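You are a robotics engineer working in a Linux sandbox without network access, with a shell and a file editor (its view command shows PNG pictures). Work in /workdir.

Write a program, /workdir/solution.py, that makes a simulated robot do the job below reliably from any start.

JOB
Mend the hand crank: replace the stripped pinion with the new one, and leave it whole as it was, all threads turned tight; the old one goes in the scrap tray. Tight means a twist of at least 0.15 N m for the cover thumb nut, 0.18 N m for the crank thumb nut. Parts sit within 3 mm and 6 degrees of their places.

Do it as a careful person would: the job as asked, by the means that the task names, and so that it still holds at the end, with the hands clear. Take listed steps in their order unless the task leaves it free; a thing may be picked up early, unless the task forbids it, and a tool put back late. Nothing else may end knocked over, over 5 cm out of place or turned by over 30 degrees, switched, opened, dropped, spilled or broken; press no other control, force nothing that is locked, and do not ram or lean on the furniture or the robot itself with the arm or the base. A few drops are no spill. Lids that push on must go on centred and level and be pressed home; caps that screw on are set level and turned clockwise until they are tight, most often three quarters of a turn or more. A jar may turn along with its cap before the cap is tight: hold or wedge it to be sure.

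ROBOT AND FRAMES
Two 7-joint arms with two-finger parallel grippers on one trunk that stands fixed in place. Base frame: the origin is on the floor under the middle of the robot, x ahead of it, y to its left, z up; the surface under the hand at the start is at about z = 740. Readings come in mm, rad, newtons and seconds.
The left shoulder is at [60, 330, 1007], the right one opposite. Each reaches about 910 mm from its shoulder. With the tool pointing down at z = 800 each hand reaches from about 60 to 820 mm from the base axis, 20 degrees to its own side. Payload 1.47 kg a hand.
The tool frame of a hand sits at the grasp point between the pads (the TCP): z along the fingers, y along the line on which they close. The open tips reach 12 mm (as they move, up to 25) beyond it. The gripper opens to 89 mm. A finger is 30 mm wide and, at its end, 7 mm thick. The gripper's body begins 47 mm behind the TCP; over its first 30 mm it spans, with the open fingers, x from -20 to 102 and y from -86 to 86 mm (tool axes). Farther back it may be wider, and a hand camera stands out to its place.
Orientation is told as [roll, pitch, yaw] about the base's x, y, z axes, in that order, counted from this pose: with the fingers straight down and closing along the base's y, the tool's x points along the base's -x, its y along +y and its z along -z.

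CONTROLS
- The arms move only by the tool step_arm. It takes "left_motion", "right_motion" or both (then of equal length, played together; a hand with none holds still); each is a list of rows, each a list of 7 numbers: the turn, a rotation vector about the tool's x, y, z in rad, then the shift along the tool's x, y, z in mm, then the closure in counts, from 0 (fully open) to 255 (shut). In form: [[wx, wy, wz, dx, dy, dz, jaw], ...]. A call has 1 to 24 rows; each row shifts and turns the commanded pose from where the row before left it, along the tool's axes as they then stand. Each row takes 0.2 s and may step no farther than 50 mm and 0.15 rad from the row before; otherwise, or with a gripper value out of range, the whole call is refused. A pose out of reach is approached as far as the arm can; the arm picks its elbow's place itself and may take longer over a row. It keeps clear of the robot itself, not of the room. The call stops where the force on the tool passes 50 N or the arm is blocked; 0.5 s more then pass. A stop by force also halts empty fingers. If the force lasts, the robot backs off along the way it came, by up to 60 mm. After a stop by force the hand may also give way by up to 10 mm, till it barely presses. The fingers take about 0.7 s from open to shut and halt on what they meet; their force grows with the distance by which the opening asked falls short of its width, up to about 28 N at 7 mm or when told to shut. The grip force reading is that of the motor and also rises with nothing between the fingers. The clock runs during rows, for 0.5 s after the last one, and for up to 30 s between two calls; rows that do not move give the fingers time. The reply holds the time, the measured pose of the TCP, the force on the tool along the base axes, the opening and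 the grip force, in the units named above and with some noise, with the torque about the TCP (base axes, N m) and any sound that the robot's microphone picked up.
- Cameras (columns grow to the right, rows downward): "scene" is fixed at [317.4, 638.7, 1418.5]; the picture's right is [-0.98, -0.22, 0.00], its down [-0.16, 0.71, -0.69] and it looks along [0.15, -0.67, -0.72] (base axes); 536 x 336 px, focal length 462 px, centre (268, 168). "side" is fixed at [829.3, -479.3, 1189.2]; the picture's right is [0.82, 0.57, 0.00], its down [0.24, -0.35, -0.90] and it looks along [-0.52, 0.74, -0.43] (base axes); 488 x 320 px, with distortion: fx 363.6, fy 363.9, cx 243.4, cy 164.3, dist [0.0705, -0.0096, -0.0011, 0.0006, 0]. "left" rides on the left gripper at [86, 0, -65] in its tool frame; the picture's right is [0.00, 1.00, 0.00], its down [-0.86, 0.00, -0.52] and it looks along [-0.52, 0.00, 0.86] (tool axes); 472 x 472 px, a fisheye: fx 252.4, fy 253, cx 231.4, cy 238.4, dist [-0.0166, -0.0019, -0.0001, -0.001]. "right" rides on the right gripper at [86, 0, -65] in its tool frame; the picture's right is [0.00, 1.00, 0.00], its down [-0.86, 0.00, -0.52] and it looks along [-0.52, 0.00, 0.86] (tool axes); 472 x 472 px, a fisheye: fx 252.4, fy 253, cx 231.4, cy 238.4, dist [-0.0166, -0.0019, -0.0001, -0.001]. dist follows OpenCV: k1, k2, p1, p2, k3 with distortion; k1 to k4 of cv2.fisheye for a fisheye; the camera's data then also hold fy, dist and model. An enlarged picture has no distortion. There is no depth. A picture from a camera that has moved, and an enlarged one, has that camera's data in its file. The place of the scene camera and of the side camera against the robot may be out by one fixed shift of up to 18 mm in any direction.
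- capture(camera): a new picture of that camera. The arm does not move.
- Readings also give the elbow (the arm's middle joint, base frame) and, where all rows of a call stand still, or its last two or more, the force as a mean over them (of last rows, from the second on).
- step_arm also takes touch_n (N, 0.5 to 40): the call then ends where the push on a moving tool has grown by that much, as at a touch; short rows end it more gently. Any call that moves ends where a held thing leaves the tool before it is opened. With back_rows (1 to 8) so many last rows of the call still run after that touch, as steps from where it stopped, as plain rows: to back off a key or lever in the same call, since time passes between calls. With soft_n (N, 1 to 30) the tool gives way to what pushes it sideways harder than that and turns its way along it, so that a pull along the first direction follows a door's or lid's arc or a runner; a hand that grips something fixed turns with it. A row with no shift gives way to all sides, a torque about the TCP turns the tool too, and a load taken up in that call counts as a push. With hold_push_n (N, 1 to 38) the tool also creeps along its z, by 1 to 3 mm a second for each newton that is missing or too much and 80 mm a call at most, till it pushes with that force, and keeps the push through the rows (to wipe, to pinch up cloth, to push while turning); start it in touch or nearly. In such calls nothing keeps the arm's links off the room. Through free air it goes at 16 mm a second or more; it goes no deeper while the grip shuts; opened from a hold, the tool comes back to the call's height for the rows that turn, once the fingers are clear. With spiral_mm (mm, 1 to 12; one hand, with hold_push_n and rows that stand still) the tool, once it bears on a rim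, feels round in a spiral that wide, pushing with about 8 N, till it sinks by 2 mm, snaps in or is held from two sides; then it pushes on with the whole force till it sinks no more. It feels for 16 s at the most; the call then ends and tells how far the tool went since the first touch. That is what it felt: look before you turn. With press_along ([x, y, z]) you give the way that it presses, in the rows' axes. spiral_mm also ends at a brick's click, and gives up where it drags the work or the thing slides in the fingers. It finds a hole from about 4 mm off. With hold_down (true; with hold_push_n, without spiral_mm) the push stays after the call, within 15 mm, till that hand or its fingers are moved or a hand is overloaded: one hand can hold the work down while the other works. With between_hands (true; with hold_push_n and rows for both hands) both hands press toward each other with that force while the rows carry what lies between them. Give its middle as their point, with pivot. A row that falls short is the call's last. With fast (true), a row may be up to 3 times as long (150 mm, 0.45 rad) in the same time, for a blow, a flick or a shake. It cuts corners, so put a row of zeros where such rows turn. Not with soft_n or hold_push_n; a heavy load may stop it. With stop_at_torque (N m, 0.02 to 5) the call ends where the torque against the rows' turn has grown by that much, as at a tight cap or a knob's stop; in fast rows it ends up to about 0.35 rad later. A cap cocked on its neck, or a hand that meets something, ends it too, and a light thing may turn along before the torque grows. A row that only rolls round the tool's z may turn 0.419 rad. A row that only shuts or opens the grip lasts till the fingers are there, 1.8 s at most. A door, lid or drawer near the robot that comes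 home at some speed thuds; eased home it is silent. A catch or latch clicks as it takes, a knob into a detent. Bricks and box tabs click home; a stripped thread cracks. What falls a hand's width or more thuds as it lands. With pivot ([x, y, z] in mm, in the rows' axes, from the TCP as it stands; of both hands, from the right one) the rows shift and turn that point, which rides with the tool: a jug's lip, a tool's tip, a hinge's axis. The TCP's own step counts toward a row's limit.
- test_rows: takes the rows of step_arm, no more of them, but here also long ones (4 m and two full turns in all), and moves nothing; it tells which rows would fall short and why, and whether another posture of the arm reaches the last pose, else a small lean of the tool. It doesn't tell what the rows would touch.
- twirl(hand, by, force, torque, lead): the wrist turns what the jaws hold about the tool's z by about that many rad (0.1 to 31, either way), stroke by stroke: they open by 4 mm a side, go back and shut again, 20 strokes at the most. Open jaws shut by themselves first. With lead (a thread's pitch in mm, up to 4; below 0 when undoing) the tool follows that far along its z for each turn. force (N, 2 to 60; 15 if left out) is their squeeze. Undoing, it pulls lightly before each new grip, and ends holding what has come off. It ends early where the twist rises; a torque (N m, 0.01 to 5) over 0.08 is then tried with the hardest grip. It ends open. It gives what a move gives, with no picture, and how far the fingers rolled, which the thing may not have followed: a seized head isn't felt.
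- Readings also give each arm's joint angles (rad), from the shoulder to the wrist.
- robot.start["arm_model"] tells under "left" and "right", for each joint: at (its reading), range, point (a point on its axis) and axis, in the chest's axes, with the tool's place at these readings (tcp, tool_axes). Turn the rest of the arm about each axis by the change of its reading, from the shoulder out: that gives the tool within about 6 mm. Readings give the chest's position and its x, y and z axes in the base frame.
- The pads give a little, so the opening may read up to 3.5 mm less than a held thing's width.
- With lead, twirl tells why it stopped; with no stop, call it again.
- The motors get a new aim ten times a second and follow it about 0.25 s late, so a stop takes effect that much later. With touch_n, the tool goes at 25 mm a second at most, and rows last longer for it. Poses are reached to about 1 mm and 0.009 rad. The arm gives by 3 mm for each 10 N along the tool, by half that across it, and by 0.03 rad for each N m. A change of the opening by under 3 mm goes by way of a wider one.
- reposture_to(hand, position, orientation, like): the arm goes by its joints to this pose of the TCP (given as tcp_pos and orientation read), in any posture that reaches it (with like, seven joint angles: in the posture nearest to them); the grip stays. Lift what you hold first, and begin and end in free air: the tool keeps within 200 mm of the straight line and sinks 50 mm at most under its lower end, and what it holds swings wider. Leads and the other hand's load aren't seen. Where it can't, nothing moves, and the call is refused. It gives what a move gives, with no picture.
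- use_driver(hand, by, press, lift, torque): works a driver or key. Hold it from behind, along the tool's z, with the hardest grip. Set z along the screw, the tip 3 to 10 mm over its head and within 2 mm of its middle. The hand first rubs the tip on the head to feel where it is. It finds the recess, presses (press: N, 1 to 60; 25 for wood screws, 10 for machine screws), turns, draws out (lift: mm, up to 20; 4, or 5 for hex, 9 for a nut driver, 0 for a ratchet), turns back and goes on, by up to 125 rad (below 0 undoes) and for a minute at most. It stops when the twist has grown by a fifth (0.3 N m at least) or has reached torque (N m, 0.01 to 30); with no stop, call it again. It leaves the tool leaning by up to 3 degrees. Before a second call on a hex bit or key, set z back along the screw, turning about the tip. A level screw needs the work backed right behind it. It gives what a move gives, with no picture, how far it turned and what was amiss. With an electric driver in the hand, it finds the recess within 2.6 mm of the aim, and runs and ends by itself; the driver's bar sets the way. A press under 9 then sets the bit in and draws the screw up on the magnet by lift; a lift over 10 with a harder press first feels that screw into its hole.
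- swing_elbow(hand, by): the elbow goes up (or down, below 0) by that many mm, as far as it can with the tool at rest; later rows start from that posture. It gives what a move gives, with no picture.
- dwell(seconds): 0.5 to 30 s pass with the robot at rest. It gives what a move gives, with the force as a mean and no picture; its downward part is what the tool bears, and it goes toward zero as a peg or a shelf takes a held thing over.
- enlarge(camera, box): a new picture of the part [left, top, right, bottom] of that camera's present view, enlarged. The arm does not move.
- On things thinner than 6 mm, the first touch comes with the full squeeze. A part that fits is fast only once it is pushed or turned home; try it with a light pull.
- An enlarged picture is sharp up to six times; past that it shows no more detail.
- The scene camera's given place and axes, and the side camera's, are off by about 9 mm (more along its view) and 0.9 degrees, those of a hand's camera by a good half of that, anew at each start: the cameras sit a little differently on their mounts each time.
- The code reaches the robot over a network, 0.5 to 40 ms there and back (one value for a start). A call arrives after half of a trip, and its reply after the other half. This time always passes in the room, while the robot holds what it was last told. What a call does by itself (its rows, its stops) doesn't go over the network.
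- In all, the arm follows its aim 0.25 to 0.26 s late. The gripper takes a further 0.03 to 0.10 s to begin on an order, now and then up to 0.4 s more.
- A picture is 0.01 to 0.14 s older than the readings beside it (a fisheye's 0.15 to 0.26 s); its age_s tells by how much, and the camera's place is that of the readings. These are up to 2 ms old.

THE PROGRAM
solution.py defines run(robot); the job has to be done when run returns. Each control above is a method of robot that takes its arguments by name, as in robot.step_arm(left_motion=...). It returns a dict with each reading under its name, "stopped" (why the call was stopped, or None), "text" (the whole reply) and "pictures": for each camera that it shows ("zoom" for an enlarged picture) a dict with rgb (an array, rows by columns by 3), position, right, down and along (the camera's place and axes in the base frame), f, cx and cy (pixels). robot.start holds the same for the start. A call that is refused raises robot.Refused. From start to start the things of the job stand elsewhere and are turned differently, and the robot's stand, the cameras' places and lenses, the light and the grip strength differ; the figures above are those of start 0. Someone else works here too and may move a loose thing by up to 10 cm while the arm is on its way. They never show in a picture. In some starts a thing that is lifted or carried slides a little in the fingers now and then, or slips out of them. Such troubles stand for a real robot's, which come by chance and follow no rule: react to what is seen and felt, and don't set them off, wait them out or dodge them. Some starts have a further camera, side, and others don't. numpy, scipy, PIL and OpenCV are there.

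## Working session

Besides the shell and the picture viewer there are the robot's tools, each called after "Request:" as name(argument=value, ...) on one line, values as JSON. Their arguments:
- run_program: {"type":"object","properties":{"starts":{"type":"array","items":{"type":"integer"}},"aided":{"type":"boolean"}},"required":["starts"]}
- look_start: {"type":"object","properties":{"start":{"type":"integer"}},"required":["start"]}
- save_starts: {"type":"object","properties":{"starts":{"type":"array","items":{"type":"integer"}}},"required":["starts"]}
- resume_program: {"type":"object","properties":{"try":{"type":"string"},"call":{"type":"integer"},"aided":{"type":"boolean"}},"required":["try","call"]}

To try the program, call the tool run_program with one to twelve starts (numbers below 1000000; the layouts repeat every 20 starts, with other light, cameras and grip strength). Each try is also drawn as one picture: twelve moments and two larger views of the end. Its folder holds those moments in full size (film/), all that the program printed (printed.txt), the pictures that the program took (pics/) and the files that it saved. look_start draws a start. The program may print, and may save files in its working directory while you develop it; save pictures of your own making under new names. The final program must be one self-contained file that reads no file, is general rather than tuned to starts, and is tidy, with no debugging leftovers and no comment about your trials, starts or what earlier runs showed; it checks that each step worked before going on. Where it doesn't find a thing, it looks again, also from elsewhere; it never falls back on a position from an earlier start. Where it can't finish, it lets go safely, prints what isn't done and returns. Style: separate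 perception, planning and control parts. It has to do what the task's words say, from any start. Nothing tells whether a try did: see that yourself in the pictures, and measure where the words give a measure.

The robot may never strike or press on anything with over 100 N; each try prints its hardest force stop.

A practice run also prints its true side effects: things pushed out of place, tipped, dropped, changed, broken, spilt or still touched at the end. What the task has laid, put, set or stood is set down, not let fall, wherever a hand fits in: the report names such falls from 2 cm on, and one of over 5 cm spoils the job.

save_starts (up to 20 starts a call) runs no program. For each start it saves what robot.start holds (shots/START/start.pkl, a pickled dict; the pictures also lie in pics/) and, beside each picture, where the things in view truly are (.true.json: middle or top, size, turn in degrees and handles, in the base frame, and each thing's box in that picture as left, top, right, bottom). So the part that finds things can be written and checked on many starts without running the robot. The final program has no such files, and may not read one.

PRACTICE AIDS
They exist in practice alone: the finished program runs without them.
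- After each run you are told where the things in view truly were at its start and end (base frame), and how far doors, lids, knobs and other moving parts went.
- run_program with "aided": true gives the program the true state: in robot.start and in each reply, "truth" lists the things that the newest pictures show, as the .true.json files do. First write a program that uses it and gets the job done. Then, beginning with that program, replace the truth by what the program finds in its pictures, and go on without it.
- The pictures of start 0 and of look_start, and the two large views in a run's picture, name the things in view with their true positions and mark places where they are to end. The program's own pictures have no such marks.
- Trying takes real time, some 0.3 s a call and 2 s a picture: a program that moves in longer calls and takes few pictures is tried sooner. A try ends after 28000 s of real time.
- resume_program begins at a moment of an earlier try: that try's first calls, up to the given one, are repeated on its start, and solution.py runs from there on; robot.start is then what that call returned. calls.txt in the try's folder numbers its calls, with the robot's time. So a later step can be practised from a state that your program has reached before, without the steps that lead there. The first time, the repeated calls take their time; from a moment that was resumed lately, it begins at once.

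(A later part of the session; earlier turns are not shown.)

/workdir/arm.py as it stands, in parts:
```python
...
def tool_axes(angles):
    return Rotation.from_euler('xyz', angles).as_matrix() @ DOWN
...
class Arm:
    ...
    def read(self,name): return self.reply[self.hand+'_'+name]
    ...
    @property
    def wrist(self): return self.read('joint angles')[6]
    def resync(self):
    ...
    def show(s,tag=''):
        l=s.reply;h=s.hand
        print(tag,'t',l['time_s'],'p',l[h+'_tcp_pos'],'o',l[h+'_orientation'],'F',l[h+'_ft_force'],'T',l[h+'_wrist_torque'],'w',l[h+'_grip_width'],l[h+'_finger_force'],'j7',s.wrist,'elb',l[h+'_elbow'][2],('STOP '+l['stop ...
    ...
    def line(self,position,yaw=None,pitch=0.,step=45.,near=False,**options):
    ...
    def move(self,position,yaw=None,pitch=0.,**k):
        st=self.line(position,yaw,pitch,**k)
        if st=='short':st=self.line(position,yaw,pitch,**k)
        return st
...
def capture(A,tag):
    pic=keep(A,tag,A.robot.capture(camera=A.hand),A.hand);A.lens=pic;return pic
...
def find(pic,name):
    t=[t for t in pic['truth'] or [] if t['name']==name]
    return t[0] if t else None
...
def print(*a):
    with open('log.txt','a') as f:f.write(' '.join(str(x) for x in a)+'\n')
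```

Request:
run_program(starts=[2,3,4,5,6,7,9,11,13,15], aided=true)

```text
start 2: the program ran to its end; ended at 55 s after 51 calls; force stops 0; side effects: none; picture: runs/013_start2/film.png
truly, at the start (base frame, mm): hand crank body middle [497.0, 214.0, 796.0], turned -114.0 degrees; new pinion middle [385.0, 64.0, 760.0], turned 17.0 degrees; gear cover middle [492.0, 204.0, 793.0], turned -114.0 degrees; crank arm middle [508.0, 238.0, 843.0], turned -114.0 degrees; cover thumb nut middle [441.0, 190.0, 806.0], turned -114.0 degrees; cover thumb nut middle [516.0, 156.0, 806.0], turned -114.0 degrees; crank thumb nut middle [498.0, 215.0, 835.0], turned -114.0 degrees; scrap top [482.0, -96.0, 756.0], turned 99.0 degrees; scrap tray middle [482.0, -96.0, 763.0], turned 99.0 degrees; hand crank board middle [425.0, 90.0, 755.0], turned -90.0 degrees; hand crank leaflet middle [734.0, 101.0, 873.0], turned -92.0 degrees; red t-shirt middle [615.0, 626.0, 776.0]
truly, at the end (base frame, mm): hand crank body middle [497.0, 214.0, 796.0], turned -114.0 degrees; new pinion middle [387.0, 64.0, 760.0], turned 17.0 degrees; gear cover middle [492.0, 204.0, 793.0], turned -114.0 degrees; crank arm middle [508.0, 238.0, 843.0], turned -114.0 degrees; cover thumb nut middle [441.0, 190.0, 806.0], turned -114.0 degrees; cover thumb nut middle [516.0, 156.0, 806.0], turned -114.0 degrees; crank thumb nut middle [498.0, 215.0, 835.0], turned -114.0 degrees; scrap top [482.0, -96.0, 756.0], turned 99.0 degrees; hand crank board middle [425.0, 90.0, 755.0], turned -90.0 degrees; scrap tray middle [482.0, -96.0, 763.0], turned 99.0 degrees; folded blue shorts middle [370.0, -622.0, 763.0], turned -90.0 degrees; folded blue shorts middle [356.0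, -630.0, 747.0], turned -91.0 degrees; hand crank leaflet middle [734.0, 101.0, 873.0], turned -92.0 degrees; blue shorts middle [596.0, -445.0, 771.0]; grey mending basket middle [610.0, -444.0, 770.0], turned -90.0 degrees

start 3: the program ran to its end; ended at 56 s after 50 calls; force stops 0; side effects: none; picture: runs/013_start3/film.png
truly, at the start (base frame, mm): hand crank body middle [490.0, 309.0, 796.0], turned -115.0 degrees; new pinion middle [419.0, 3.0, 760.0], turned -56.0 degrees; gear cover middle [485.0, 299.0, 793.0], turned -115.0 degrees; crank arm middle [501.0, 333.0, 843.0], turned -115.0 degrees; cover thumb nut middle [434.0, 286.0, 806.0], turned -115.0 degrees; cover thumb nut middle [508.0, 251.0, 806.0], turned -115.0 degrees; crank thumb nut middle [490.0, 310.0, 835.0], turned -115.0 degrees; scrap top [314.0, -38.0, 756.0], turned -165.0 degrees; scrap tray middle [314.0, -38.0, 763.0], turned -165.0 degrees; hand crank board middle [425.0, 190.0, 755.0], turned -90.0 degrees; hand crank leaflet middle [721.0, 218.0, 873.0], turned -87.0 degrees
truly, at the end (base frame, mm): hand crank body middle [490.0, 309.0, 796.0], turned -115.0 degrees; new pinion middle [446.0, -49.0, 760.0], turned -53.0 degrees; gear cover middle [485.0, 299.0, 793.0], turned -115.0 degrees; crank arm middle [501.0, 333.0, 843.0], turned -115.0 degrees; cover thumb nut middle [434.0, 286.0, 806.0], turned -115.0 degrees; cover thumb nut middle [508.0, 251.0, 806.0], turned -115.0 degrees; crank thumb nut middle [490.0, 310.0, 835.0], turned -115.0 degrees; scrap top [314.0, -38.0, 756.0], turned -165.0 degrees; scrap tray middle [314.0, -38.0, 763.0], turned -165.0 degrees; hand crank board middle [425.0, 190.0, 755.0], turned -90.0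 degrees; folded blue shorts middle [370.0, -522.0, 763.0], turned -90.0 degrees; folded blue shorts middle [356.0, -530.0, 747.0], turned -91.0 degrees; blue shorts middle [596.0, -345.0, 771.0]; grey mending basket middle [610.0, -344.0, 770.0], turned -90.0 degrees; hand crank leaflet middle [721.0, 218.0, 873.0], turned -87.0 degrees

start 4: the program ran to its end; ended at 51 s after 54 calls; force stops 0; side effects: none; picture: runs/013_start4/film.png
truly, at the start (base frame, mm): hand crank body middle [642.0, 98.0, 796.0], turned -76.0 degrees; new pinion middle [657.0, -46.0, 760.0], turned 118.0 degrees; gear cover middle [645.0, 87.0, 793.0], turned -76.0 degrees; crank arm middle [636.0, 123.0, 843.0], turned -76.0 degrees; cover thumb nut middle [613.0, 44.0, 806.0], turned -76.0 degrees; cover thumb nut middle [693.0, 64.0, 806.0], turned -76.0 degrees; crank thumb nut middle [642.0, 99.0, 835.0], turned -76.0 degrees; scrap top [469.0, -93.0, 756.0], turned 180.0 degrees; scrap tray middle [469.0, -93.0, 763.0], turned 180.0 degrees; hand crank board middle [575.0, 140.0, 755.0], turned -90.0 degrees; hand crank leaflet middle [859.0, 126.0, 873.0], turned -94.0 degrees
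truly, at the end (base frame, mm): hand crank body middle [642.0, 98.0, 796.0], turned -76.0 degrees; new pinion middle [657.0, -46.0, 760.0], turned 118.0 degrees; gear cover middle [645.0, 87.0, 793.0], turned -76.0 degrees; crank arm middle [636.0, 123.0, 843.0], turned -76.0 degrees; cover thumb nut middle [613.0, 44.0, 806.0], turned -76.0 degrees; cover thumb nut middle [693.0, 64.0, 806.0], turned -76.0 degrees; crank thumb nut middle [642.0, 99.0, 835.0], turned -76.0 degrees; scrap top [469.0, -93.0, 756.0], turned 180.0 degrees; hand crank board middle [575.0, 140.0, 755.0], turned -90.0 degrees; scrap tray middle [469.0, -93.0, 763.0], turned 180.0 degrees; hand crank leaflet middle [859.0, 126.0, 873.0], turned -94.0 degrees; folded blue shorts middle [520.0, -572.0, 763.0], turned -90.0 degrees; folded blue shorts middle [506.0, -580.0, 747.0], turned -91.0 degrees; blue shorts middle [746.0, -395.0, 771.0]; grey mending basket middle [760.0, -394.0, 770.0], turned -90.0 degrees

start 5: the program ran to its end; ended at 54 s after 51 calls; force stops 0; side effects: none; picture: runs/013_start5/film.png
truly, at the start (base frame, mm): hand crank body middle [540.0, 149.0, 796.0], turned -122.0 degrees; new pinion middle [421.0, -69.0, 760.0], turned 14.0 degrees; gear cover middle [534.0, 139.0, 793.0], turned -122.0 degrees; crank arm middle [554.0, 171.0, 843.0], turned -122.0 degrees; cover thumb nut middle [482.0, 132.0, 806.0], turned -122.0 degrees; cover thumb nut middle [551.0, 89.0, 806.0], turned -122.0 degrees; crank thumb nut middle [541.0, 149.0, 835.0], turned -122.0 degrees; scrap top [365.0, 70.0, 756.0], turned 148.0 degrees; scrap tray middle [365.0, 70.0, 763.0], turned 148.0 degrees; hand crank board middle [475.0, 140.0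, 755.0], turned -90.0 degrees; hand crank leaflet middle [767.0, 193.0, 873.0], turned -93.0 degrees; blue shorts middle [646.0, -395.0, 771.0]; grey mending basket middle [660.0, -394.0, 770.0], turned -90.0 degrees
truly, at the end (base frame, mm): hand crank body middle [540.0, 149.0, 796.0], turned -122.0 degrees; new pinion middle [361.0, -114.0, 760.0], turned 13.0 degrees; gear cover middle [534.0, 139.0, 793.0], turned -122.0 degrees; crank arm middle [554.0, 171.0, 843.0], turned -122.0 degrees; cover thumb nut middle [482.0, 132.0, 806.0], turned -122.0 degrees; cover thumb nut middle [551.0, 89.0, 806.0], turned -122.0 degrees; crank thumb nut middle [541.0, 149.0, 835.0], turned -122.0 degrees; scrap top [365.0, 70.0, 756.0], turned 148.0 degrees; scrap tray middle [365.0, 70.0, 763.0], turned 148.0 degrees; hand crank board middle [475.0, 140.0, 755.0], turned -90.0 degrees; folded blue shorts middle [420.0, -572.0, 763.0], turned -90.0 degrees; folded blue shorts middle [406.0, -580.0, 747.0], turned -91.0 degrees; blue shorts middle [646.0, -395.0, 771.0]; grey mending basket middle [660.0, -394.0, 770.0], turned -90.0 degrees; hand crank leaflet middle [767.0, 193.0, 873.0], turned -93.0 degrees

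start 6: the program ran to its end; ended at 55 s after 51 calls; force stops 0; side effects: none; picture: runs/013_start6/film.png
truly, at the start (base frame, mm): hand crank body middle [531.0, 192.0, 796.0], turned -122.0 degrees; new pinion middle [367.0, -40.0, 760.0], turned 161.0 degrees; gear cover middle [525.0, 182.0, 793.0], turned -122.0 degrees; crank arm middle [544.0, 214.0, 843.0], turned -122.0 degrees; cover thumb nut middle [472.0, 176.0, 806.0], turned -122.0 degrees; cover thumb nut middle [541.0, 132.0, 806.0], turned -122.0 degrees; crank thumb nut middle [531.0, 193.0, 835.0], turned -122.0 degrees; scrap top [497.0, -83.0, 756.0], turned 138.0 degrees; scrap tray middle [497.0, -83.0, 763.0], turned 138.0 degrees; hand crank board middle [475.0, 140.0, 755.0], turned -90.0 degrees
truly, at the end (base frame, mm): hand crank body middle [531.0, 192.0, 796.0], turned -122.0 degrees; new pinion middle [368.0, -40.0, 760.0], turned 161.0 degrees; gear cover middle [525.0, 182.0, 793.0], turned -122.0 degrees; crank arm middle [544.0, 214.0, 843.0], turned -122.0 degrees; cover thumb nut middle [472.0, 176.0, 806.0], turned -122.0 degrees; cover thumb nut middle [541.0, 132.0, 806.0], turned -122.0 degrees; crank thumb nut middle [531.0, 193.0, 835.0], turned -122.0 degrees; scrap top [497.0, -83.0, 756.0], turned 138.0 degrees; scrap tray middle [497.0, -83.0, 763.0], turned 138.0 degrees; hand crank board middle [475.0, 140.0, 755.0], turned -90.0 degrees; folded blue shorts middle [420.0, -572.0, 763.0], turned -90.0 degrees; folded blue shorts middle [406.0, -580.0, 747.0], turned -91.0 degrees; hand crank leaflet middle [781.0, 135.0, 873.0], turned -94.0 degrees

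start 7: the program ran to its end; ended at 63 s after 51 calls; force stops 0; side effects: none; picture: runs/013_start7/film.png
truly, at the start (base frame, mm): hand crank body middle [631.0, 141.0, 796.0], turned -96.0 degrees; new pinion middle [696.0, 261.0, 760.0], turned -60.0 degrees; gear cover middle [629.0, 130.0, 793.0], turned -95.0 degrees; crank arm middle [633.0, 167.0, 843.0], turned -96.0 degrees; cover thumb nut middle [585.0, 101.0, 806.0], turned -96.0 degrees; cover thumb nut middle [667.0, 93.0, 806.0], turned -96.0 degrees; crank thumb nut middle [631.0, 142.0, 835.0], turned -96.0 degrees; scrap top [505.0, -50.0, 756.0], turned -90.0 degrees; hand crank board middle [575.0, 240.0, 755.0], turned -90.0 degrees; scrap tray middle [505.0, -50.0, 763.0], turned -90.0 degrees; hand crank leaflet middle [878.0, 229.0, 873.0], turned -79.0 degrees
truly, at the end (base frame, mm): hand crank body middle [631.0, 141.0, 796.0], turned -96.0 degrees; new pinion middle [696.0, 261.0, 760.0], turned -60.0 degrees; gear cover middle [629.0, 130.0, 793.0], turned -95.0 degrees; crank arm middle [633.0, 167.0, 843.0], turned -96.0 degrees; cover thumb nut middle [585.0, 101.0, 806.0], turned -96.0 degrees; cover thumb nut middle [667.0, 93.0, 806.0], turned -96.0 degrees; crank thumb nut middle [631.0, 142.0, 835.0], turned -96.0 degrees; scrap top [505.0, -50.0, 756.0], turned -90.0 degrees; hand crank board middle [575.0, 240.0, 755.0], turned -90.0 degrees; hand crank leaflet middle [878.0, 229.0, 873.0], turned -79.0 degrees; folded blue shorts middle [520.0, -472.0, 763.0], turned -90.0 degrees; scrap tray middle [505.0, -50.0, 763.0], turned -90.0 degrees; folded blue shorts middle [506.0, -480.0, 747.0], turned -91.0 degrees

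start 9: the program ran to its end; ended at 57 s after 51 calls; force stops 0; side effects: none; picture: runs/013_start9/film.png
truly, at the start (base frame, mm): hand crank body middle [490.0, 313.0, 796.0], turned -121.0 degrees; new pinion middle [622.0, 276.0, 760.0], turned 21.0 degrees; gear cover middle [484.0, 303.0, 793.0], turned -121.0 degrees; crank arm middle [504.0, 335.0, 843.0], turned -121.0 degrees; cover thumb nut middle [432.0, 296.0, 806.0], turned -121.0 degrees; cover thumb nut middle [502.0, 253.0, 806.0], turned -121.0 degrees; crank thumb nut middle [491.0, 314.0, 835.0], turned -121.0 degrees; scrap top [608.0, 28.0, 756.0], turned 113.0 degrees; hand crank board middle [525.0, 190.0, 755.0], turned -90.0 degrees; scrap tray middle [608.0, 28.0, 763.0], turned 113.0 degrees; folded red t-shirt middle [465.0, 900.0, 771.0], turned -89.0 degrees; folded red t-shirt middle [475.0, 905.0, 750.0], turned -91.0 degrees
truly, at the end (base frame, mm): hand crank body middle [490.0, 313.0, 796.0], turned -121.0 degrees; large gear middle [491.0, 314.0, 795.0], turned -121.0 degrees; new pinion middle [622.0, 277.0, 760.0], turned 21.0 degrees; gear cover middle [484.0, 303.0, 793.0], turned -121.0 degrees; crank arm middle [504.0, 335.0, 843.0], turned -121.0 degrees; cover thumb nut middle [432.0, 296.0, 806.0], turned -121.0 degrees; cover thumb nut middle [502.0, 253.0, 806.0], turned -121.0 degrees; crank thumb nut middle [491.0, 314.0, 835.0], turned -121.0 degrees; scrap top [608.0, 28.0, 756.0], turned 113.0 degrees; hand crank board middle [525.0, 190.0, 755.0], turned -90.0 degrees; hand crank leaflet middle [809.0, 201.0, 873.0], turned -91.0 degrees; scrap tray middle [608.0, 28.0, 763.0], turned 113.0 degrees; folded blue shorts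 middle [470.0, -522.0, 763.0], turned -90.0 degrees; folded blue shorts middle [456.0, -530.0, 747.0], turned -91.0 degrees

start 11: the program ran to its end; ended at 62 s after 51 calls; force stops 0; side effects: none; picture: runs/013_start11/film.png
truly, at the start (base frame, mm): hand crank body middle [624.0, 321.0, 796.0], turned -115.0 degrees; new pinion middle [688.0, 164.0, 760.0], turned 25.0 degrees; gear cover middle [619.0, 311.0, 793.0], turned -115.0 degrees; crank arm middle [635.0, 345.0, 843.0], turned -115.0 degrees; cover thumb nut middle [567.0, 298.0, 806.0], turned -115.0 degrees; cover thumb nut middle [642.0, 263.0, 806.0], turned -115.0 degrees; crank thumb nut middle [624.0, 322.0, 835.0], turned -115.0 degrees; scrap top [505.0, -100.0, 756.0], turned -90.0 degrees; scrap tray middle [505.0, -100.0, 763.0], turned -90.0 degrees; hand crank board middle [575.0, 190.0, 755.0], turned -90.0 degrees
truly, at the end (base frame, mm): hand crank body middle [624.0, 321.0, 796.0], turned -115.0 degrees; new pinion middle [689.0, 164.0, 760.0], turned 25.0 degrees; gear cover middle [619.0, 311.0, 793.0], turned -115.0 degrees; crank arm middle [635.0, 345.0, 843.0], turned -115.0 degrees; cover thumb nut middle [567.0, 298.0, 806.0], turned -115.0 degrees; cover thumb nut middle [642.0, 263.0, 806.0], turned -115.0 degrees; crank thumb nut middle [624.0, 322.0, 835.0], turned -115.0 degrees; scrap top [505.0, -100.0, 756.0], turned -90.0 degrees; hand crank board middle [575.0, 190.0, 755.0], turned -90.0 degrees; hand crank leaflet middle [876.0, 213.0, 873.0], turned -90.0 degrees; scrap tray middle [505.0, -100.0, 763.0], turned -90.0 degrees; folded blue shorts middle [520.0, -522.0, 763.0], turned -90.0 degrees; folded blue shorts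 middle [506.0, -531.0, 747.0], turned -91.0 degrees

start 13: the program ran to its end; ended at 61 s after 51 calls; force stops 0; side effects: none; picture: runs/013_start13/film.png
truly, at the start (base frame, mm): hand crank body middle [415.0, 15.0, 796.0], turned -64.0 degrees; new pinion middle [530.0, -123.0, 760.0], turned 124.0 degrees; gear cover middle [420.0, 5.0, 793.0], turned -64.0 degrees; crank arm middle [403.0, 39.0, 843.0], turned -64.0 degrees; cover thumb nut middle [398.0, -43.0, 806.0], turned -64.0 degrees; cover thumb nut middle [471.0, -7.0, 806.0], turned -64.0 degrees; crank thumb nut middle [414.0, 16.0, 835.0], turned -64.0 degrees; scrap top [445.0, -178.0, 756.0], turned -77.0 degrees; hand crank board middle [475.0, 40.0, 755.0], turned -90.0 degrees; scrap tray middle [445.0, -178.0, 763.0], turned -77.0 degrees; hand crank leaflet middle [785.0, 21.0, 873.0], turned -89.0 degrees
truly, at the end (base frame, mm): hand crank body middle [415.0, 15.0, 796.0], turned -64.0 degrees; new pinion middle [532.0, -122.0, 760.0], turned 123.0 degrees; gear cover middle [420.0, 5.0, 793.0], turned -64.0 degrees; crank arm middle [403.0, 39.0, 843.0], turned -64.0 degrees; cover thumb nut middle [398.0, -43.0, 806.0], turned -64.0 degrees; cover thumb nut middle [471.0, -7.0, 806.0], turned -64.0 degrees; crank thumb nut middle [414.0, 16.0, 835.0], turned -64.0 degrees; scrap top [445.0, -178.0, 756.0], turned -77.0 degrees; scrap tray middle [445.0, -178.0, 763.0], turned -77.0 degrees; hand crank board middle [475.0, 40.0, 755.0], turned -90.0 degrees; hand crank leaflet middle [785.0, 21.0, 873.0], turned -89.0 degrees; folded blue shorts middle [420.0, -672.0, 763.0], turned -90.0 degrees; folded blue shorts middle [406.0, -680.0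, 747.0], turned -91.0 degrees; blue shorts middle [646.0, -495.0, 771.0]; grey mending basket middle [660.0, -494.0, 770.0], turned -90.0 degrees

start 15: the program ran to its end; ended at 53 s after 50 calls; force stops 0; side effects: none; picture: runs/013_start15/film.png
truly, at the start (base frame, mm): hand crank body middle [478.0, 265.0, 796.0], turned -110.0 degrees; new pinion middle [322.0, 52.0, 760.0], turned -29.0 degrees; gear cover middle [474.0, 254.0, 793.0], turned -110.0 degrees; crank arm middle [487.0, 290.0, 843.0], turned -110.0 degrees; cover thumb nut middle [424.0, 236.0, 806.0], turned -110.0 degrees; cover thumb nut middle [502.0, 209.0, 806.0], turned -110.0 degrees; crank thumb nut middle [478.0, 266.0, 835.0], turned -110.0 degrees; scrap top [478.0, 16.0, 756.0], turned 124.0 degrees; scrap tray middle [478.0, 16.0, 763.0], turned 124.0 degrees; hand crank board middle [425.0, 190.0, 755.0], turned -90.0 degrees; hand crank leaflet middle [732.0, 179.0, 873.0], turned -80.0 degrees; blue shorts middle [596.0, -345.0, 771.0]; grey mending basket middle [610.0, -344.0, 770.0], turned -90.0 degrees
truly, at the end (base frame, mm): hand crank body middle [478.0, 265.0, 796.0], turned -110.0 degrees; new pinion middle [386.0, 28.0, 760.0], turned -24.0 degrees; gear cover middle [474.0, 254.0, 793.0], turned -110.0 degrees; crank arm middle [487.0, 290.0, 843.0], turned -110.0 degrees; cover thumb nut middle [424.0, 236.0, 806.0], turned -110.0 degrees; cover thumb nut middle [502.0, 209.0, 806.0], turned -110.0 degrees; crank thumb nut middle [478.0, 266.0, 835.0], turned -110.0 degrees; scrap top [479.0, 16.0, 756.0], turned 123.0 degrees; scrap tray middle [479.0, 16.0, 763.0], turned 123.0 degrees; hand crank board middle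 [425.0, 190.0, 755.0], turned -90.0 degrees; folded blue shorts middle [370.0, -522.0, 763.0], turned -90.0 degrees; folded blue shorts middle [356.0, -531.0, 747.0], turned -91.0 degrees; hand crank leaflet middle [732.0, 179.0, 873.0], turned -80.0 degrees; blue shorts middle [596.0, -345.0, 771.0]; grey mending basket middle [610.0, -344.0, 770.0], turned -90.0 degrees
```

```bash
cd /workdir; for d in runs/013*; do echo $d; grep -E "pinion|!!!|in hand|resync|^at|^hover" $d/log.txt | cut -c1-110; done
```

```text
runs/013_start11
pinion [688.0, 164.0, 760.0] 0
hover [688. 164.   0.] t 29.7 p [687.5, 163.4, 795.3] o [0.0, -0.002, 1.571] F [0.8, -0.1, -0.5] T [0.01, 0.01
at t 30.9 p [688.4, 164.3, 780.4] o [0.0, -0.002, 1.571] F [-0.2, -0.8, 0.0] T [0.0, 0.01, -0.01] w 37.9 0.1 j
   in hand [  0.4  -0.5 -20.5] 0
pinion [688.0, 164.0, 760.0] 0
hover [688. 164.   0.] t 50.0 p [687.0, 163.3, 793.8] o [0.0, 0.002, 1.571] F [-0.3, -0.7, 0.5] T [0.01, -0.04
at t 51.1 p [688.3, 164.1, 780.4] o [0.002, 0.002, 1.571] F [0.0, 0.9, 0.2] T [-0.02, -0.02, 0.0] w 37.5 0.0 j
   in hand [ -0.1   0.  -20.5] 0
runs/013_start13
pinion [530.0, -123.0, 760.0] 0
hover [ 530. -123.    0.] t 29.6 p [529.1, -122.8, 795.7] o [0.004, -0.005, 1.573] F [-0.7, 0.1, 0.4] T [0.03,
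at t 30.9 p [529.9, -122.9, 780.7] o [0.002, -0.003, 1.573] F [0.7, -0.6, 0.4] T [0.01, 0.0, -0.01] w 37.9 0.0
   in hand [ -0.1   0.5 -22.3] 0
pinion [531.0, -122.0, 760.0] 0
hover [ 531. -122.    0.] t 48.9 p [530.4, -122.3, 795.1] o [0.0, 0.002, 1.571] F [0.0, -0.1, -0.3] T [-0.02, 
at t 50.1 p [530.9, -122.1, 781.3] o [0.0, 0.002, 1.571] F [-0.1, -0.4, -0.2] T [0.0, 0.0, 0.01] w 37.3 0.0 j7
   in hand [  0.2  -0.6 -21.2] 0
runs/013_start15
pinion [322.0, 52.0, 760.0] 0
hover [322.  52.   0.] t 27.6 p [321.7, 52.2, 794.5] o [-0.002, 0.0, 1.567] F [0.5, 0.0, 0.3] T [0.04, -0.02, 
at t 28.8 p [322.6, 52.3, 780.8] o [-0.002, 0.0, 1.567] F [-0.5, 0.5, -0.8] T [-0.03, 0.02, 0.01] w 37.3 0.1 j
   in hand [ 64.1 -26.  -36.1] 0
pinion [386.0, 27.0, 760.0] 0
hover [386.  27.   0.] t 42.1 p [386.3, 27.1, 795.2] o [0.0, -0.002, 1.574] F [0.1, -0.9, 0.9] T [-0.02, 0.04,
at t 43.3 p [386.0, 26.8, 786.9] o [0.002, -0.002, 1.574] F [-0.3, -0.3, -0.5] T [-0.01, -0.04, -0.01] w 37.8 
   in hand [  0.5   1.1 -28.9] 0
runs/013_start2
pinion [385.0, 64.0, 760.0] 0
hover [385.  64.   0.] t 27.4 p [384.0, 64.6, 794.8] o [-0.002, -0.002, 1.571] F [-0.8, -0.3, 0.2] T [-0.02, -
at t 28.5 p [384.5, 64.8, 780.4] o [-0.002, -0.002, 1.571] F [0.0, -0.6, 0.2] T [-0.02, 0.03, 0.02] w 37.9 0.0
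   in hand [ -0.6  -0.6 -20.8] 1
pinion [386.0, 64.0, 760.0] 0
hover [386.  64.   0.] t 44.0 p [386.5, 65.0, 794.5] o [-0.002, 0.0, 1.571] F [0.4, 0.2, -0.5] T [0.0, -0.03, 
at t 45.1 p [385.8, 63.6, 781.0] o [-0.002, 0.0, 1.569] F [-0.6, -0.7, 0.2] T [0.03, 0.02, -0.04] w 37.1 0.1 j
   in hand [  0.3  -0.2 -21.4] 0
runs/013_start3
pinion [419.0, 3.0, 760.0] 0
hover [419.   3.   0.] t 29.2 p [420.3, 3.3, 794.9] o [0.0, 0.002, 1.573] F [0.7, -0.1, -0.7] T [-0.01, -0.05,
at t 30.4 p [419.7, 2.9, 780.7] o [0.0, 0.002, 1.571] F [0.2, 0.1, 0.1] T [-0.01, 0.02, 0.01] w 37.6 0.0 j7 -0
   in hand [ 26.7 -52.6 -35.3] 0
pinion [446.0, -49.0, 760.0] 0
hover [446. -49.   0.] t 44.0 p [446.6, -50.1, 795.0] o [0.001, 0.002, 1.573] F [0.5, -0.7, -0.3] T [-0.02, -0
at t 45.1 p [445.1, -48.4, 781.0] o [0.0, 0.002, 1.571] F [0.8, 0.0, -0.6] T [-0.01, 0.02, 0.01] w 37.8 0.1 j7
   in hand [ -0.2  -0.8 -20.3] 0
runs/013_start4
  (resync) aim [664.   10.7 920. ] t 11.6 p [575.7, -23.8, 1003.8] o [0.005, 0.002, -2.997] F [0.1, 0.6, -0.8]
  (resync) aim [664.   10.7 920. ] t 12.9 p [598.2, -13.3, 982.0] o [0.003, 0.0, -2.564] F [0.5, -0.4, 0.0] T 
pinion [657.0, -46.0, 760.0] 0
  (resync) aim [657. -46. 850.] t 25.6 p [658.6, 8.3, 850.6] o [-0.003, -0.004, 1.574] F [0.0, -0.5, 0.2] T [0
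  (resync) aim [657. -46. 850.] t 26.3 p [658.8, 8.7, 850.4] o [-0.003, -0.002, 1.576] F [0.3, 0.0, 0.0] T [0.
  (resync) aim [657. -46. 810.] t 27.1 p [657.8, 7.8, 849.3] o [-0.003, -0.002, 1.576] F [0.1, 0.5, -0.1] T [0
  (resync) aim [657. -46. 810.] t 27.8 p [658.3, 6.5, 849.3] o [-0.003, -0.004, 1.576] F [0.1, 1.1, -0.6] T [-
  (resync) aim [657. -46. 795.] t 28.7 p [657.3, 5.0, 845.0] o [-0.006, 0.011, 1.576] F [0.3, 0.1, -0.2] T [0.
hover [657. -46.   0.] t 28.7 p [657.3, 5.0, 845.0] o [-0.006, 0.011, 1.576] F [0.3, 0.1, -0.2] T [0.0, 0.02, 
  (resync) aim [657. -46. 781.] t 29.7 p [657.4, 3.3, 840.2] o [-0.005, 0.01, 1.585] F [0.3, 0.3, 0.3] T [-0.0
at t 29.7 p [657.4, 3.3, 840.2] o [-0.005, 0.01, 1.585] F [0.3, 0.3, 0.3] T [-0.02, 0.01, -0.02] w 37.5 0.1 j7
  (resync) aim [657. -46. 830.] t 31.6 p [657.2, 1.8, 840.2] o [-0.005, 0.008, 1.585] F [0.4, -0.2, -0.3] T [0
  (resync) aim [657. -46. 900.] t 32.3 p [657.2, 1.8, 840.3] o [-0.005, 0.01, 1.585] F [0.1, -0.4, -0.7] T [-0
  (resync) aim [657. -46. 900.] t 34.1 p [627.2, -11.8, 899.8] o [0.002, 0.0, 1.583] F [-0.4, 0.9, 1.0] T [0.0
  (resync) aim [657. -46. 795.] t 34.9 p [630.0, -11.3, 895.9] o [0.002, 0.002, 1.585] F [-0.2, -0.5, 0.7] T [
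   in hand [  27.   -34.7 -135.9] 0
  (resync) aim [630.  -11.3 945.9] t 36.8 p [629.8, -10.7, 902.1] o [-0.005, 0.007, 1.593] F [0.7, -0.3, -0.3]
pinion [657.0, -46.0, 760.0] 0
  (resync) aim [657. -46. 850.] t 39.7 p [656.6, 7.3, 851.1] o [0.002, -0.002, 1.571] F [-0.3, -0.6, 0.3] T [0
  (resync) aim [657. -46. 850.] t 40.4 p [656.3, 7.1, 850.9] o [0.0, -0.002, 1.571] F [1.2, 0.1, -0.2] T [-0.0
  (resync) aim [657. -46. 810.] t 41.1 p [655.7, 6.4, 849.7] o [0.0, -0.002, 1.571] F [-0.2, 0.3, 0.8] T [-0.0
  (resync) aim [657. -46. 810.] t 41.9 p [656.5, 5.7, 848.6] o [0.0, -0.002, 1.571] F [0.4, -0.2, 0.1] T [0.02
  (resync) aim [657. -46. 795.] t 42.8 p [655.8, 3.9, 845.0] o [-0.007, 0.004, 1.571] F [0.0, 0.4, -0.1] T [0.
hover [657. -46.   0.] t 42.8 p [655.8, 3.9, 845.0] o [-0.007, 0.004, 1.571] F [0.0, 0.4, -0.1] T [0.01, 0.01,
  (resync) aim [657. -46. 781.] t 43.5 p [656.4, 3.0, 842.7] o [-0.007, 0.003, 1.579] F [0.9, -0.2, -0.9] T [0
at t 43.5 p [656.4, 3.0, 842.7] o [-0.007, 0.003, 1.579] F [0.9, -0.2, -0.9] T [0.02, 0.0, -0.01] w 38.1 0.2 j
  (resync) aim [657. -46. 830.] t 45.4 p [655.6, 2.5, 841.5] o [-0.007, 0.003, 1.579] F [0.2, -0.3, 0.5] T [-0
  (resync) aim [657. -46. 900.] t 46.1 p [656.3, 2.0, 842.5] o [-0.009, 0.003, 1.579] F [0.4, -0.5, 0.3] T [0.
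  (resync) aim [657. -46. 900.] t 47.9 p [627.3, -10.6, 900.6] o [0.002, 0.005, 1.579] F [0.6, 0.4, 0.3] T [0.
  (resync) aim [657. -46. 795.] t 48.7 p [628.6, -11.2, 896.2] o [0.0, 0.005, 1.581] F [-0.8, 0.0, 0.1] T [0.0
   in hand [  28.4  -34.8 -136.2] 0
  (resync) aim [628.6 -11.2 946.2] t 50.6 p [629.6, -9.8, 902.3] o [0.0, 0.005, 1.581] F [0.4, -0.1, 0.0] T [0
runs/013_start5
pinion [421.0, -69.0, 760.0] 0
hover [421. -69.   0.] t 27.8 p [419.6, -69.3, 794.7] o [0.0, 0.0, 1.572] F [-0.5, 0.7, -0.8] T [0.04, 0.03, -
at t 28.9 p [420.5, -68.7, 780.0] o [0.0, 0.0, 1.572] F [-0.6, 0.2, 0.1] T [-0.02, 0.01, 0.01] w 38.1 0.1 j7 -
   in hand [  0.7  -0.5 -20.1] 0
pinion [421.0, -69.0, 760.0] 0
  (resync) aim [421. -69. 810.] t 43.1 p [423.5, -74.6, 813.5] o [-0.002, 0.002, 1.574] F [1.1, 0.8, 0.0] T [-
hover [421. -69.   0.] t 44.9 p [419.9, -65.2, 794.1] o [0.0, 0.0, 1.571] F [-0.2, 0.0, 0.0] T [-0.04, 0.01, -
at t 46.0 p [420.0, -67.1, 780.6] o [0.0, 0.0, 1.572] F [-0.1, -0.3, 0.1] T [0.0, 0.02, -0.01] w 37.5 0.1 j7 -
   in hand [-57.9 -47.7 -35. ] 0
runs/013_start6
pinion [367.0, -40.0, 760.0] 0
hover [367. -40.   0.] t 27.4 p [367.0, -40.0, 794.0] o [0.003, -0.004, 1.571] F [0.8, -1.2, -0.1] T [0.05, -0
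at t 28.6 p [367.0, -39.9, 782.0] o [0.003, -0.002, 1.571] F [0.6, -0.5, 0.7] T [-0.04, -0.01, 0.02] w 37.3 0.
   in hand [ -0.2   0.  -21.5] 0
pinion [367.0, -40.0, 760.0] 0
hover [367. -40.   0.] t 43.7 p [367.3, -39.3, 794.9] o [0.002, 0.002, 1.571] F [0.3, 0.1, -0.4] T [0.01, -0.0
at t 44.8 p [367.1, -40.1, 780.5] o [0.002, 0.002, 1.571] F [0.5, 0.1, 0.1] T [-0.01, -0.01, -0.01] w 37.3 0.1
   in hand [ -0.1   0.6 -20.6] 0
runs/013_start7
pinion [696.0, 261.0, 760.0] 0
hover [696. 261.   0.] t 27.7 p [695.8, 262.4, 795.6] o [-0.002, 0.0, 1.567] F [0.2, 0.7, 0.2] T [-0.02, -0.01
at t 28.9 p [696.0, 261.5, 780.9] o [-0.002, 0.0, 1.567] F [0.2, 0.5, 0.6] T [-0.03, 0.0, -0.02] w 37.2 0.1 j7
   in hand [  0.1  -0.6 -21.2] 0
pinion [696.0, 260.0, 760.0] 0
hover [696. 260.   0.] t 48.2 p [697.1, 259.3, 794.9] o [0.002, -0.002, 1.571] F [0.7, -0.3, 0.6] T [0.0, -0.0
at t 50.1 p [696.3, 259.6, 780.1] o [0.002, -0.002, 1.571] F [0.8, -0.1, -0.5] T [-0.01, 0.01, -0.03] w 37.2 0
   in hand [  0.3   0.7 -20. ] 0
runs/013_start9
pinion [622.0, 276.0, 760.0] 0
hover [622. 276.   0.] t 28.4 p [621.1, 275.9, 794.5] o [-0.002, 0.004, 1.567] F [-0.5, -0.4, -0.4] T [0.04, 0
at t 29.6 p [622.7, 276.0, 780.9] o [-0.002, 0.004, 1.567] F [0.3, 0.1, -0.5] T [0.0, 0.01, -0.01] w 37.8 0.0 
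   in hand [  0.5  -0.5 -20.8] 0
pinion [622.0, 277.0, 760.0] 0
hover [622. 277.   0.] t 45.2 p [622.2, 277.2, 795.0] o [-0.002, 0.0, 1.574] F [0.2, 0.6, -0.5] T [0.0, 0.02, 
at t 46.3 p [621.7, 277.7, 781.2] o [-0.002, 0.0, 1.574] F [0.1, 0.8, 0.5] T [0.01, -0.01, 0.03] w 37.5 0.0 j7
   in hand [ -0.2  -0.2 -20.9] 0
```

```bash
cd /workdir; for s in 3 5 15; do echo == $s; grep -E "^held|^after|^set|^at|STOP" runs/013_start$s/log.txt | sed -E 's/ o \[[^]]*\]//; s/ T \[[^]]*\]//' | cut -c1-190; done; echo; sed -n 1,60p runs/013_start4/log.txt | grep -E "^cal|resync|allow|stop|short" | sed -E 's/ F \[[^]]*\]//; s/ T \[[^]]*\]//' | cut -c1-190 | head -20
```

```text
== 3
at t 30.4 p [419.7, 2.9, 780.7] F [0.2, 0.1, 0.1] w 37.6 0.0 j7 -0.698 elb 1263.7 
held t 31.5 p [419.8, 2.8, 780.7] F [-0.8, 0.6, -0.1] w 0.1 22.5 j7 -0.698 elb 1263.7 
after t 36.5 p [419.3, 3.6, 795.3] F [-0.3, -0.3, -0.3] w 0.1 22.7 j7 -0.705 elb 1268.2 
at t 45.1 p [445.1, -48.4, 781.0] F [0.8, 0.0, -0.6] w 37.8 0.1 j7 -0.627 elb 1236.7 
held t 46.2 p [445.2, -48.3, 780.8] F [1.3, 0.4, -0.7] w 23.5 27.4 j7 -0.627 elb 1236.7 
after t 51.2 p [446.2, -50.2, 795.3] F [-0.8, -0.5, 0.2] w 23.5 28.2 j7 -0.639 elb 1241.0 
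set t 53.8 p [446.1, -48.4, 780.8] F [0.2, 0.5, -0.3] w 23.5 28.5 j7 -0.632 elb 1239.6 STOP stopped in row 10 (left hand): the force on the tool changed by as much as was asked; the commande
== 5
at t 28.9 p [420.5, -68.7, 780.0] F [-0.6, 0.2, 0.1] w 38.1 0.1 j7 -0.866 elb 1239.5 
held t 29.8 p [420.5, -68.7, 780.2] F [0.2, -0.5, 0.0] w 23.6 27.9 j7 -0.866 elb 1238.4 
after t 34.9 p [420.3, -71.5, 797.1] F [0.3, 0.9, -0.6] w 23.6 28.0 j7 -0.846 elb 1243.8 
set t 37.4 p [421.1, -69.3, 780.3] F [-0.6, -0.5, -0.2] w 23.6 27.9 j7 -0.857 elb 1238.9 STOP stopped in row 10 (left hand): the force on the tool changed by as much as was asked; the comman
at t 46.0 p [420.0, -67.1, 780.6] F [-0.1, -0.3, 0.1] w 37.5 0.1 j7 -0.848 elb 1241.4 
held t 47.1 p [419.9, -67.1, 780.6] F [-0.6, -0.7, 0.4] w 0.4 20.1 j7 -0.848 elb 1241.4 
after t 52.1 p [418.9, -66.3, 795.0] F [0.6, -1.0, 0.1] w 0.4 20.2 j7 -0.843 elb 1248.0 
== 15
at t 28.8 p [322.6, 52.3, 780.8] F [-0.5, 0.5, -0.8] w 37.3 0.1 j7 -0.7 elb 1294.1 
held t 29.9 p [322.6, 52.3, 780.8] F [0.2, -0.1, -1.0] w 0.1 21.0 j7 -0.7 elb 1294.1 
after t 34.9 p [321.9, 53.0, 796.1] F [-0.2, 0.7, 0.9] w 0.1 21.2 j7 -0.733 elb 1298.5 
at t 43.3 p [386.0, 26.8, 786.9] F [-0.3, -0.3, -0.5] w 37.8 0.1 j7 -0.689 elb 1275.6 STOP stopped in row 3 (left hand): the force on the tool changed by as much as was asked; the commanded 
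held t 44.4 p [386.8, 26.6, 789.2] F [-0.4, -0.9, 3.3] w 16.0 28.0 j7 -0.695 elb 1280.0 
after t 49.4 p [386.5, 25.9, 795.9] F [0.2, -0.2, -0.3] w 16.0 27.9 j7 -0.707 elb 1282.9 
set t 51.1 p [386.5, 26.8, 789.0] F [0.3, -0.6, 0.5] w 16.0 28.3 j7 -0.698 elb 1280.2 STOP stopped in row 5 (left hand): the force on the tool changed by as much as was asked; the commanded 

  (resync) aim [664.   10.7 920. ] t 11.6 p [575.7, -23.8, 1003.8] o [0.005, 0.002, -2.997] w 88.7 0.1 j7 1.196 elb 1158.3 
left joints allow a turn about the tool's z of: [4.189, -1.745]
  (resync) aim [664.   10.7 920. ] t 12.9 p [598.2, -13.3, 982.0] o [0.003, 0.0, -2.564] w 88.7 0.0 j7 1.614 elb 1129.6 
left joints allow a turn about the tool's z of: [4.538, -1.396]
cal t 12.9 p [598.2, -13.3, 982.0] o [0.003, 0.0, -2.564] w 88.7 0.0 j7 1.614 elb 1129.6 
cal t 14.3 p [598.1, 72.1, 904.2] o [-0.001, 0.452, -2.901] w 88.7 0.1 j7 1.578 elb 1138.2 
cal t 16.6 p [618.0, 101.6, 923.2] o [0.004, -0.298, 2.6] w 88.7 0.0 j7 0.272 elb 1095.0 
cal t 19.2 p [666.6, 136.3, 911.2] o [-0.003, 0.004, 1.215] w 88.7 0.0 j7 -1.07 elb 1079.8 
cal t 20.8 p [625.6, 168.1, 910.5] o [0.001, 0.0, 1.819] w 88.7 0.1 j7 -0.393 elb 1082.7 
  (resync) aim [657. -46. 850.] t 25.6 p [658.6, 8.3, 850.6] o [-0.003, -0.004, 1.574] w 37.5 0.0 j7 -0.625 elb 1062.0 
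left joints allow a turn about the tool's z of: [2.443, -3.665]
  (resync) aim [657. -46. 850.] t 26.3 p [658.8, 8.7, 850.4] o [-0.003, -0.002, 1.576] w 37.5 0.1 j7 -0.623 elb 1063.4 
left joints allow a turn about the tool's z of: [2.443, -3.665]
  (resync) aim [657. -46. 810.] t 27.1 p [657.8, 7.8, 849.3] o [-0.003, -0.002, 1.576] w 37.5 0.1 j7 -0.618 elb 1057.9 
left joints allow a turn about the tool's z of: [2.443, -3.665]
  (resync) aim [657. -46. 810.] t 27.8 p [658.3, 6.5, 849.3] o [-0.003, -0.004, 1.576] w 37.5 0.1 j7 -0.62 elb 1058.5 
left joints allow a turn about the tool's z of: [2.443, -3.665]
  (resync) aim [657. -46. 795.] t 28.7 p [657.3, 5.0, 845.0] o [-0.006, 0.011, 1.576] w 37.5 0.2 j7 -0.609 elb 1047.0 
left joints allow a turn about the tool's z of: [2.443, -3.665]
  (resync) aim [657. -46. 781.] t 29.7 p [657.4, 3.3, 840.2] o [-0.005, 0.01, 1.585] w 37.5 0.1 j7 -0.597 elb 1048.1 
```

```bash
cd /workdir; python3 - <<'E'
import pickle,numpy as np
from PIL import Image
rows=[]
for s in [2,5,9,15,7]:
    L=pickle.load(open(f'runs/013_start{s}/log.pkl','rb'))
    rows.append(np.hstack([np.array(Image.fromarray(p['rgb']).resize((330,330))) for p in [L[0],L[2],L[4],L[6],L[8],L[9]]]))
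Image.fromarray(np.vstack(rows)).save('v/a.png')
E
```

```text
(no output)
```

View /workdir/v/a.png

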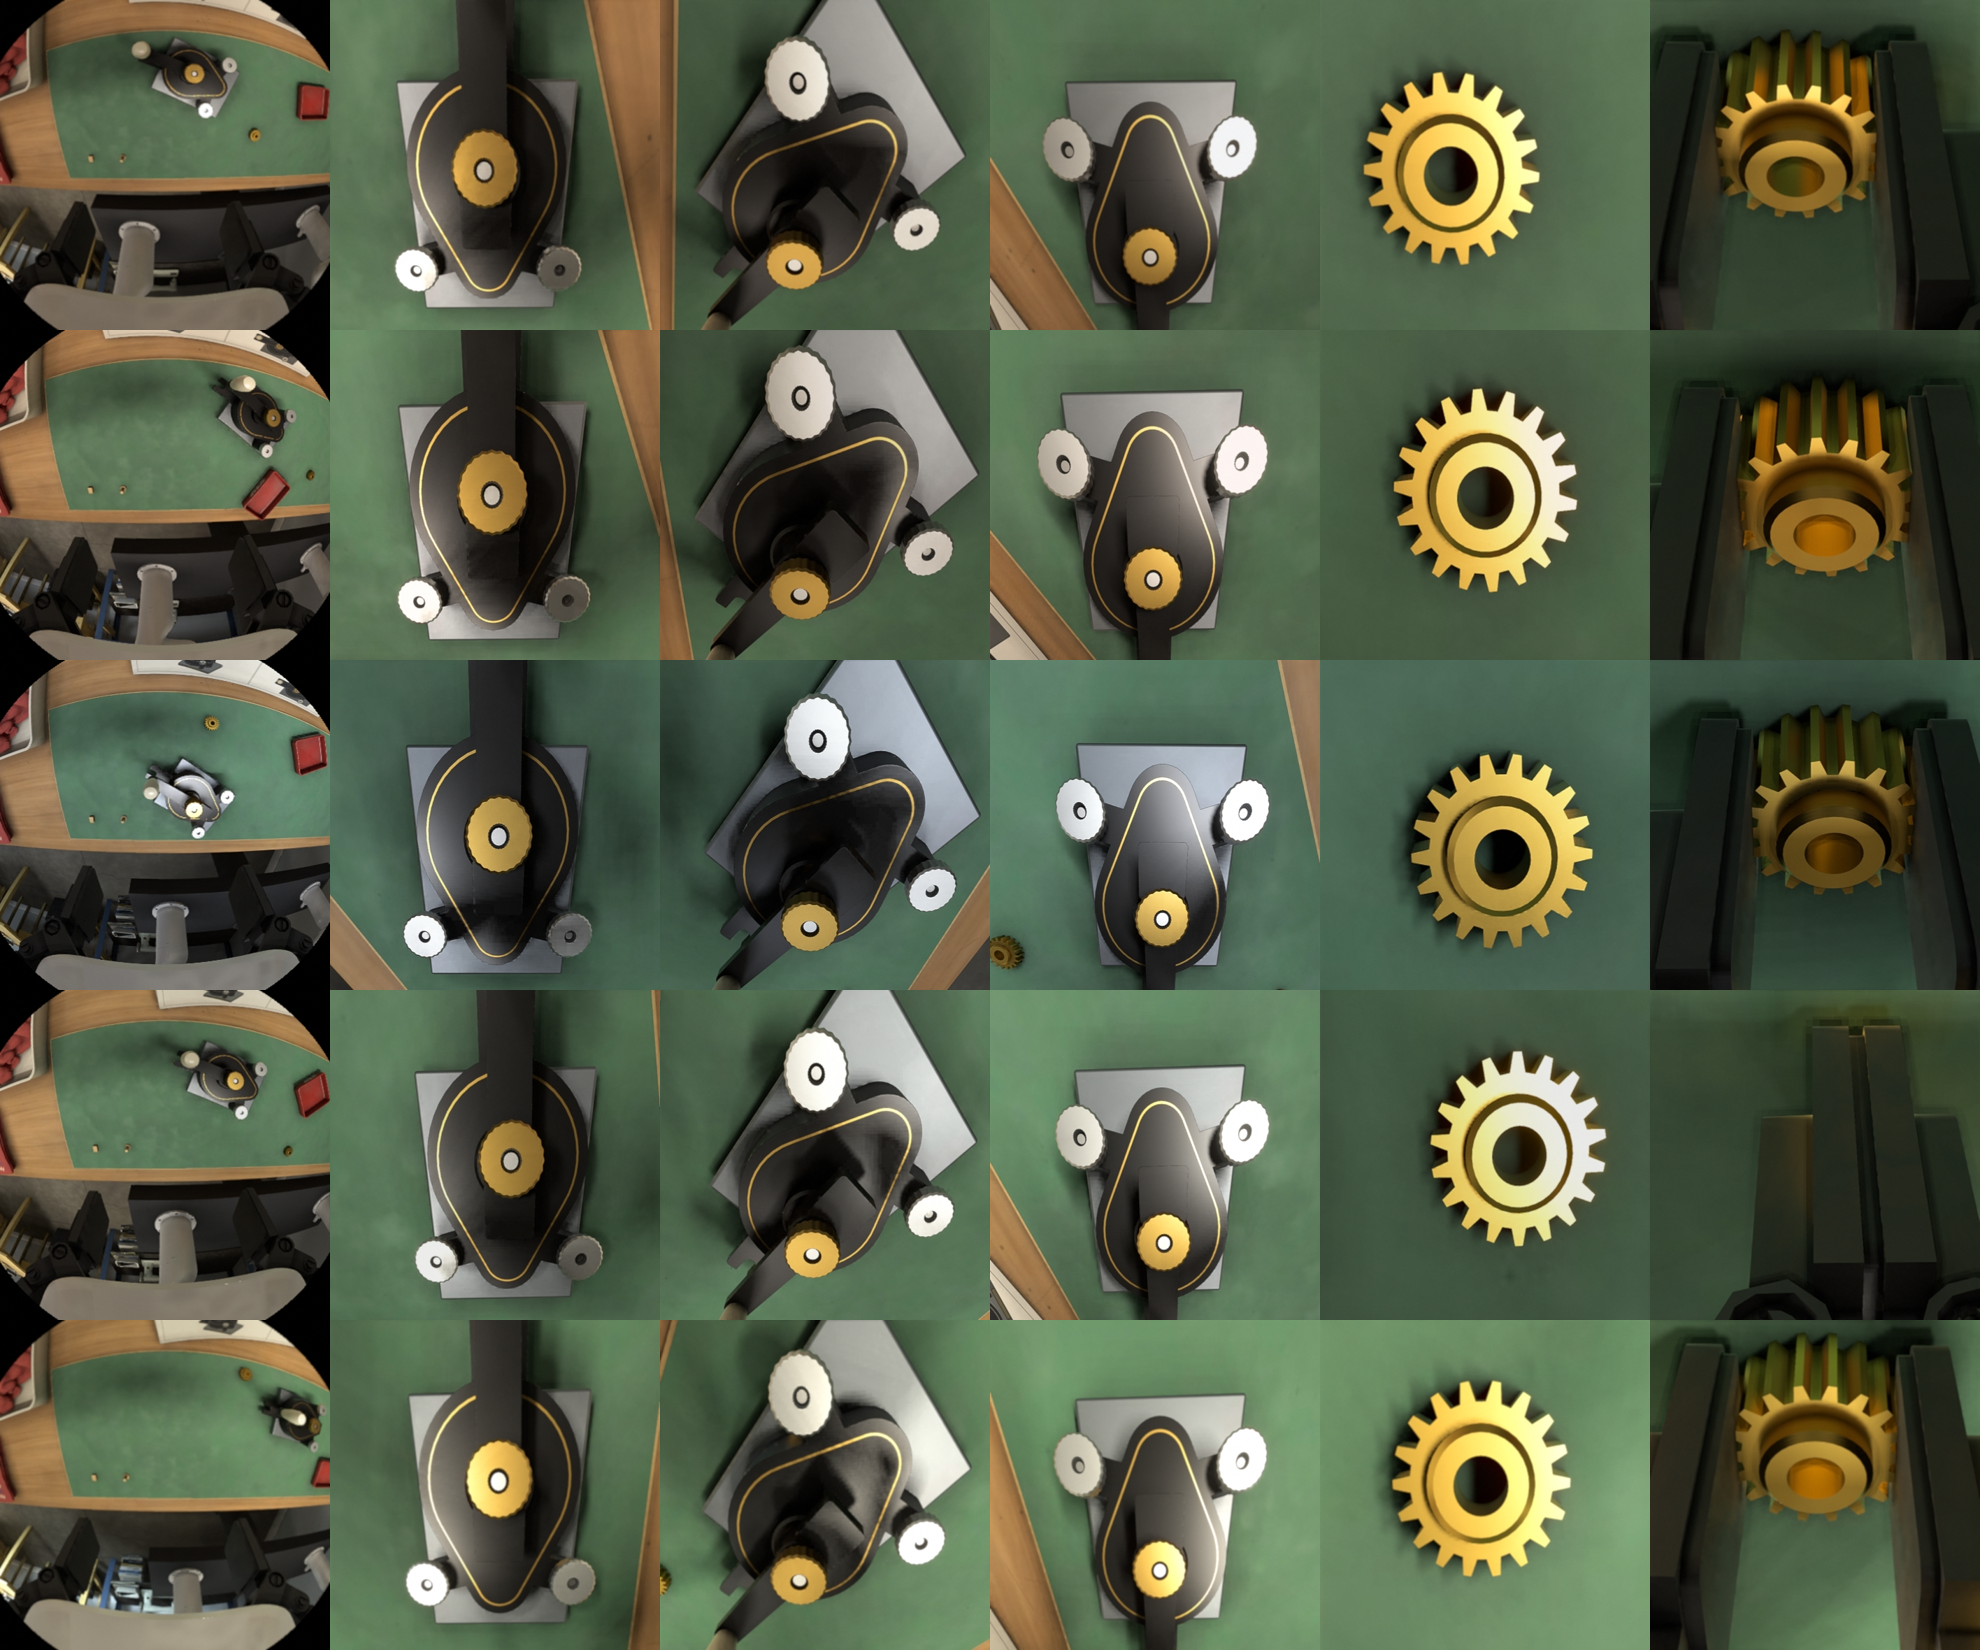

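```bash
cd /workdir; cp prog.py collect2.py; cat > prog.py <<'E'
def run(robot):
    L=Arm(robot,'left');R=Arm(robot,'right')
    p=R.position;az=np.arctan2(p[1]+330,p[0]-60)
    R.move([60+330*np.cos(-.7),-330+330*np.sin(-.7),1060],-.7-az,near=True)
    L.move([500,200,930],np.pi/2);L.show()
    def t(p):
        a=tool_axes(L.angles);d=a.T@(np.array(p)-L.aim)
        r=robot.test_rows(left_motion=[[0,0,0,*map(float,d),0]]);print(np.round(p),r['text'][:330].replace('\n',' | '),[k for k in r] if first else '');first.clear()
    first=[1]
    for z in (780,860,930):
        for az in (-.1,-.7):
            t([60+760*np.cos(az),330+760*np.sin(az),z])
    L.move([640,99,930]);L.show();L.move([693,64,860]);L.show()
    L.reply=robot.swing_elbow(hand='left',by=200);L.show('swing');L.move([693,64,860]);L.show()
    print(L.read('joint angles'))
    L.move([600,0,860]);L.move([600,-20,820]);L.move([657,-46,810]);L.show();print(L.read('joint angles'))
    L.move([560,0,900]);L.jaw=255;L.move([540,80,900],0.24+np.pi/2);L.move([540,80,781]);L.show()
    L.line([600,90,781],step=2,touch_n=30);L.show('push')
    L.line([540,80,781]);L.line([540,80,930]);capture(L,'x');print(find(L.lens,'hand crank body'))
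E
cat arm.py prog.py > solution.py
```

```text
(no output)
```

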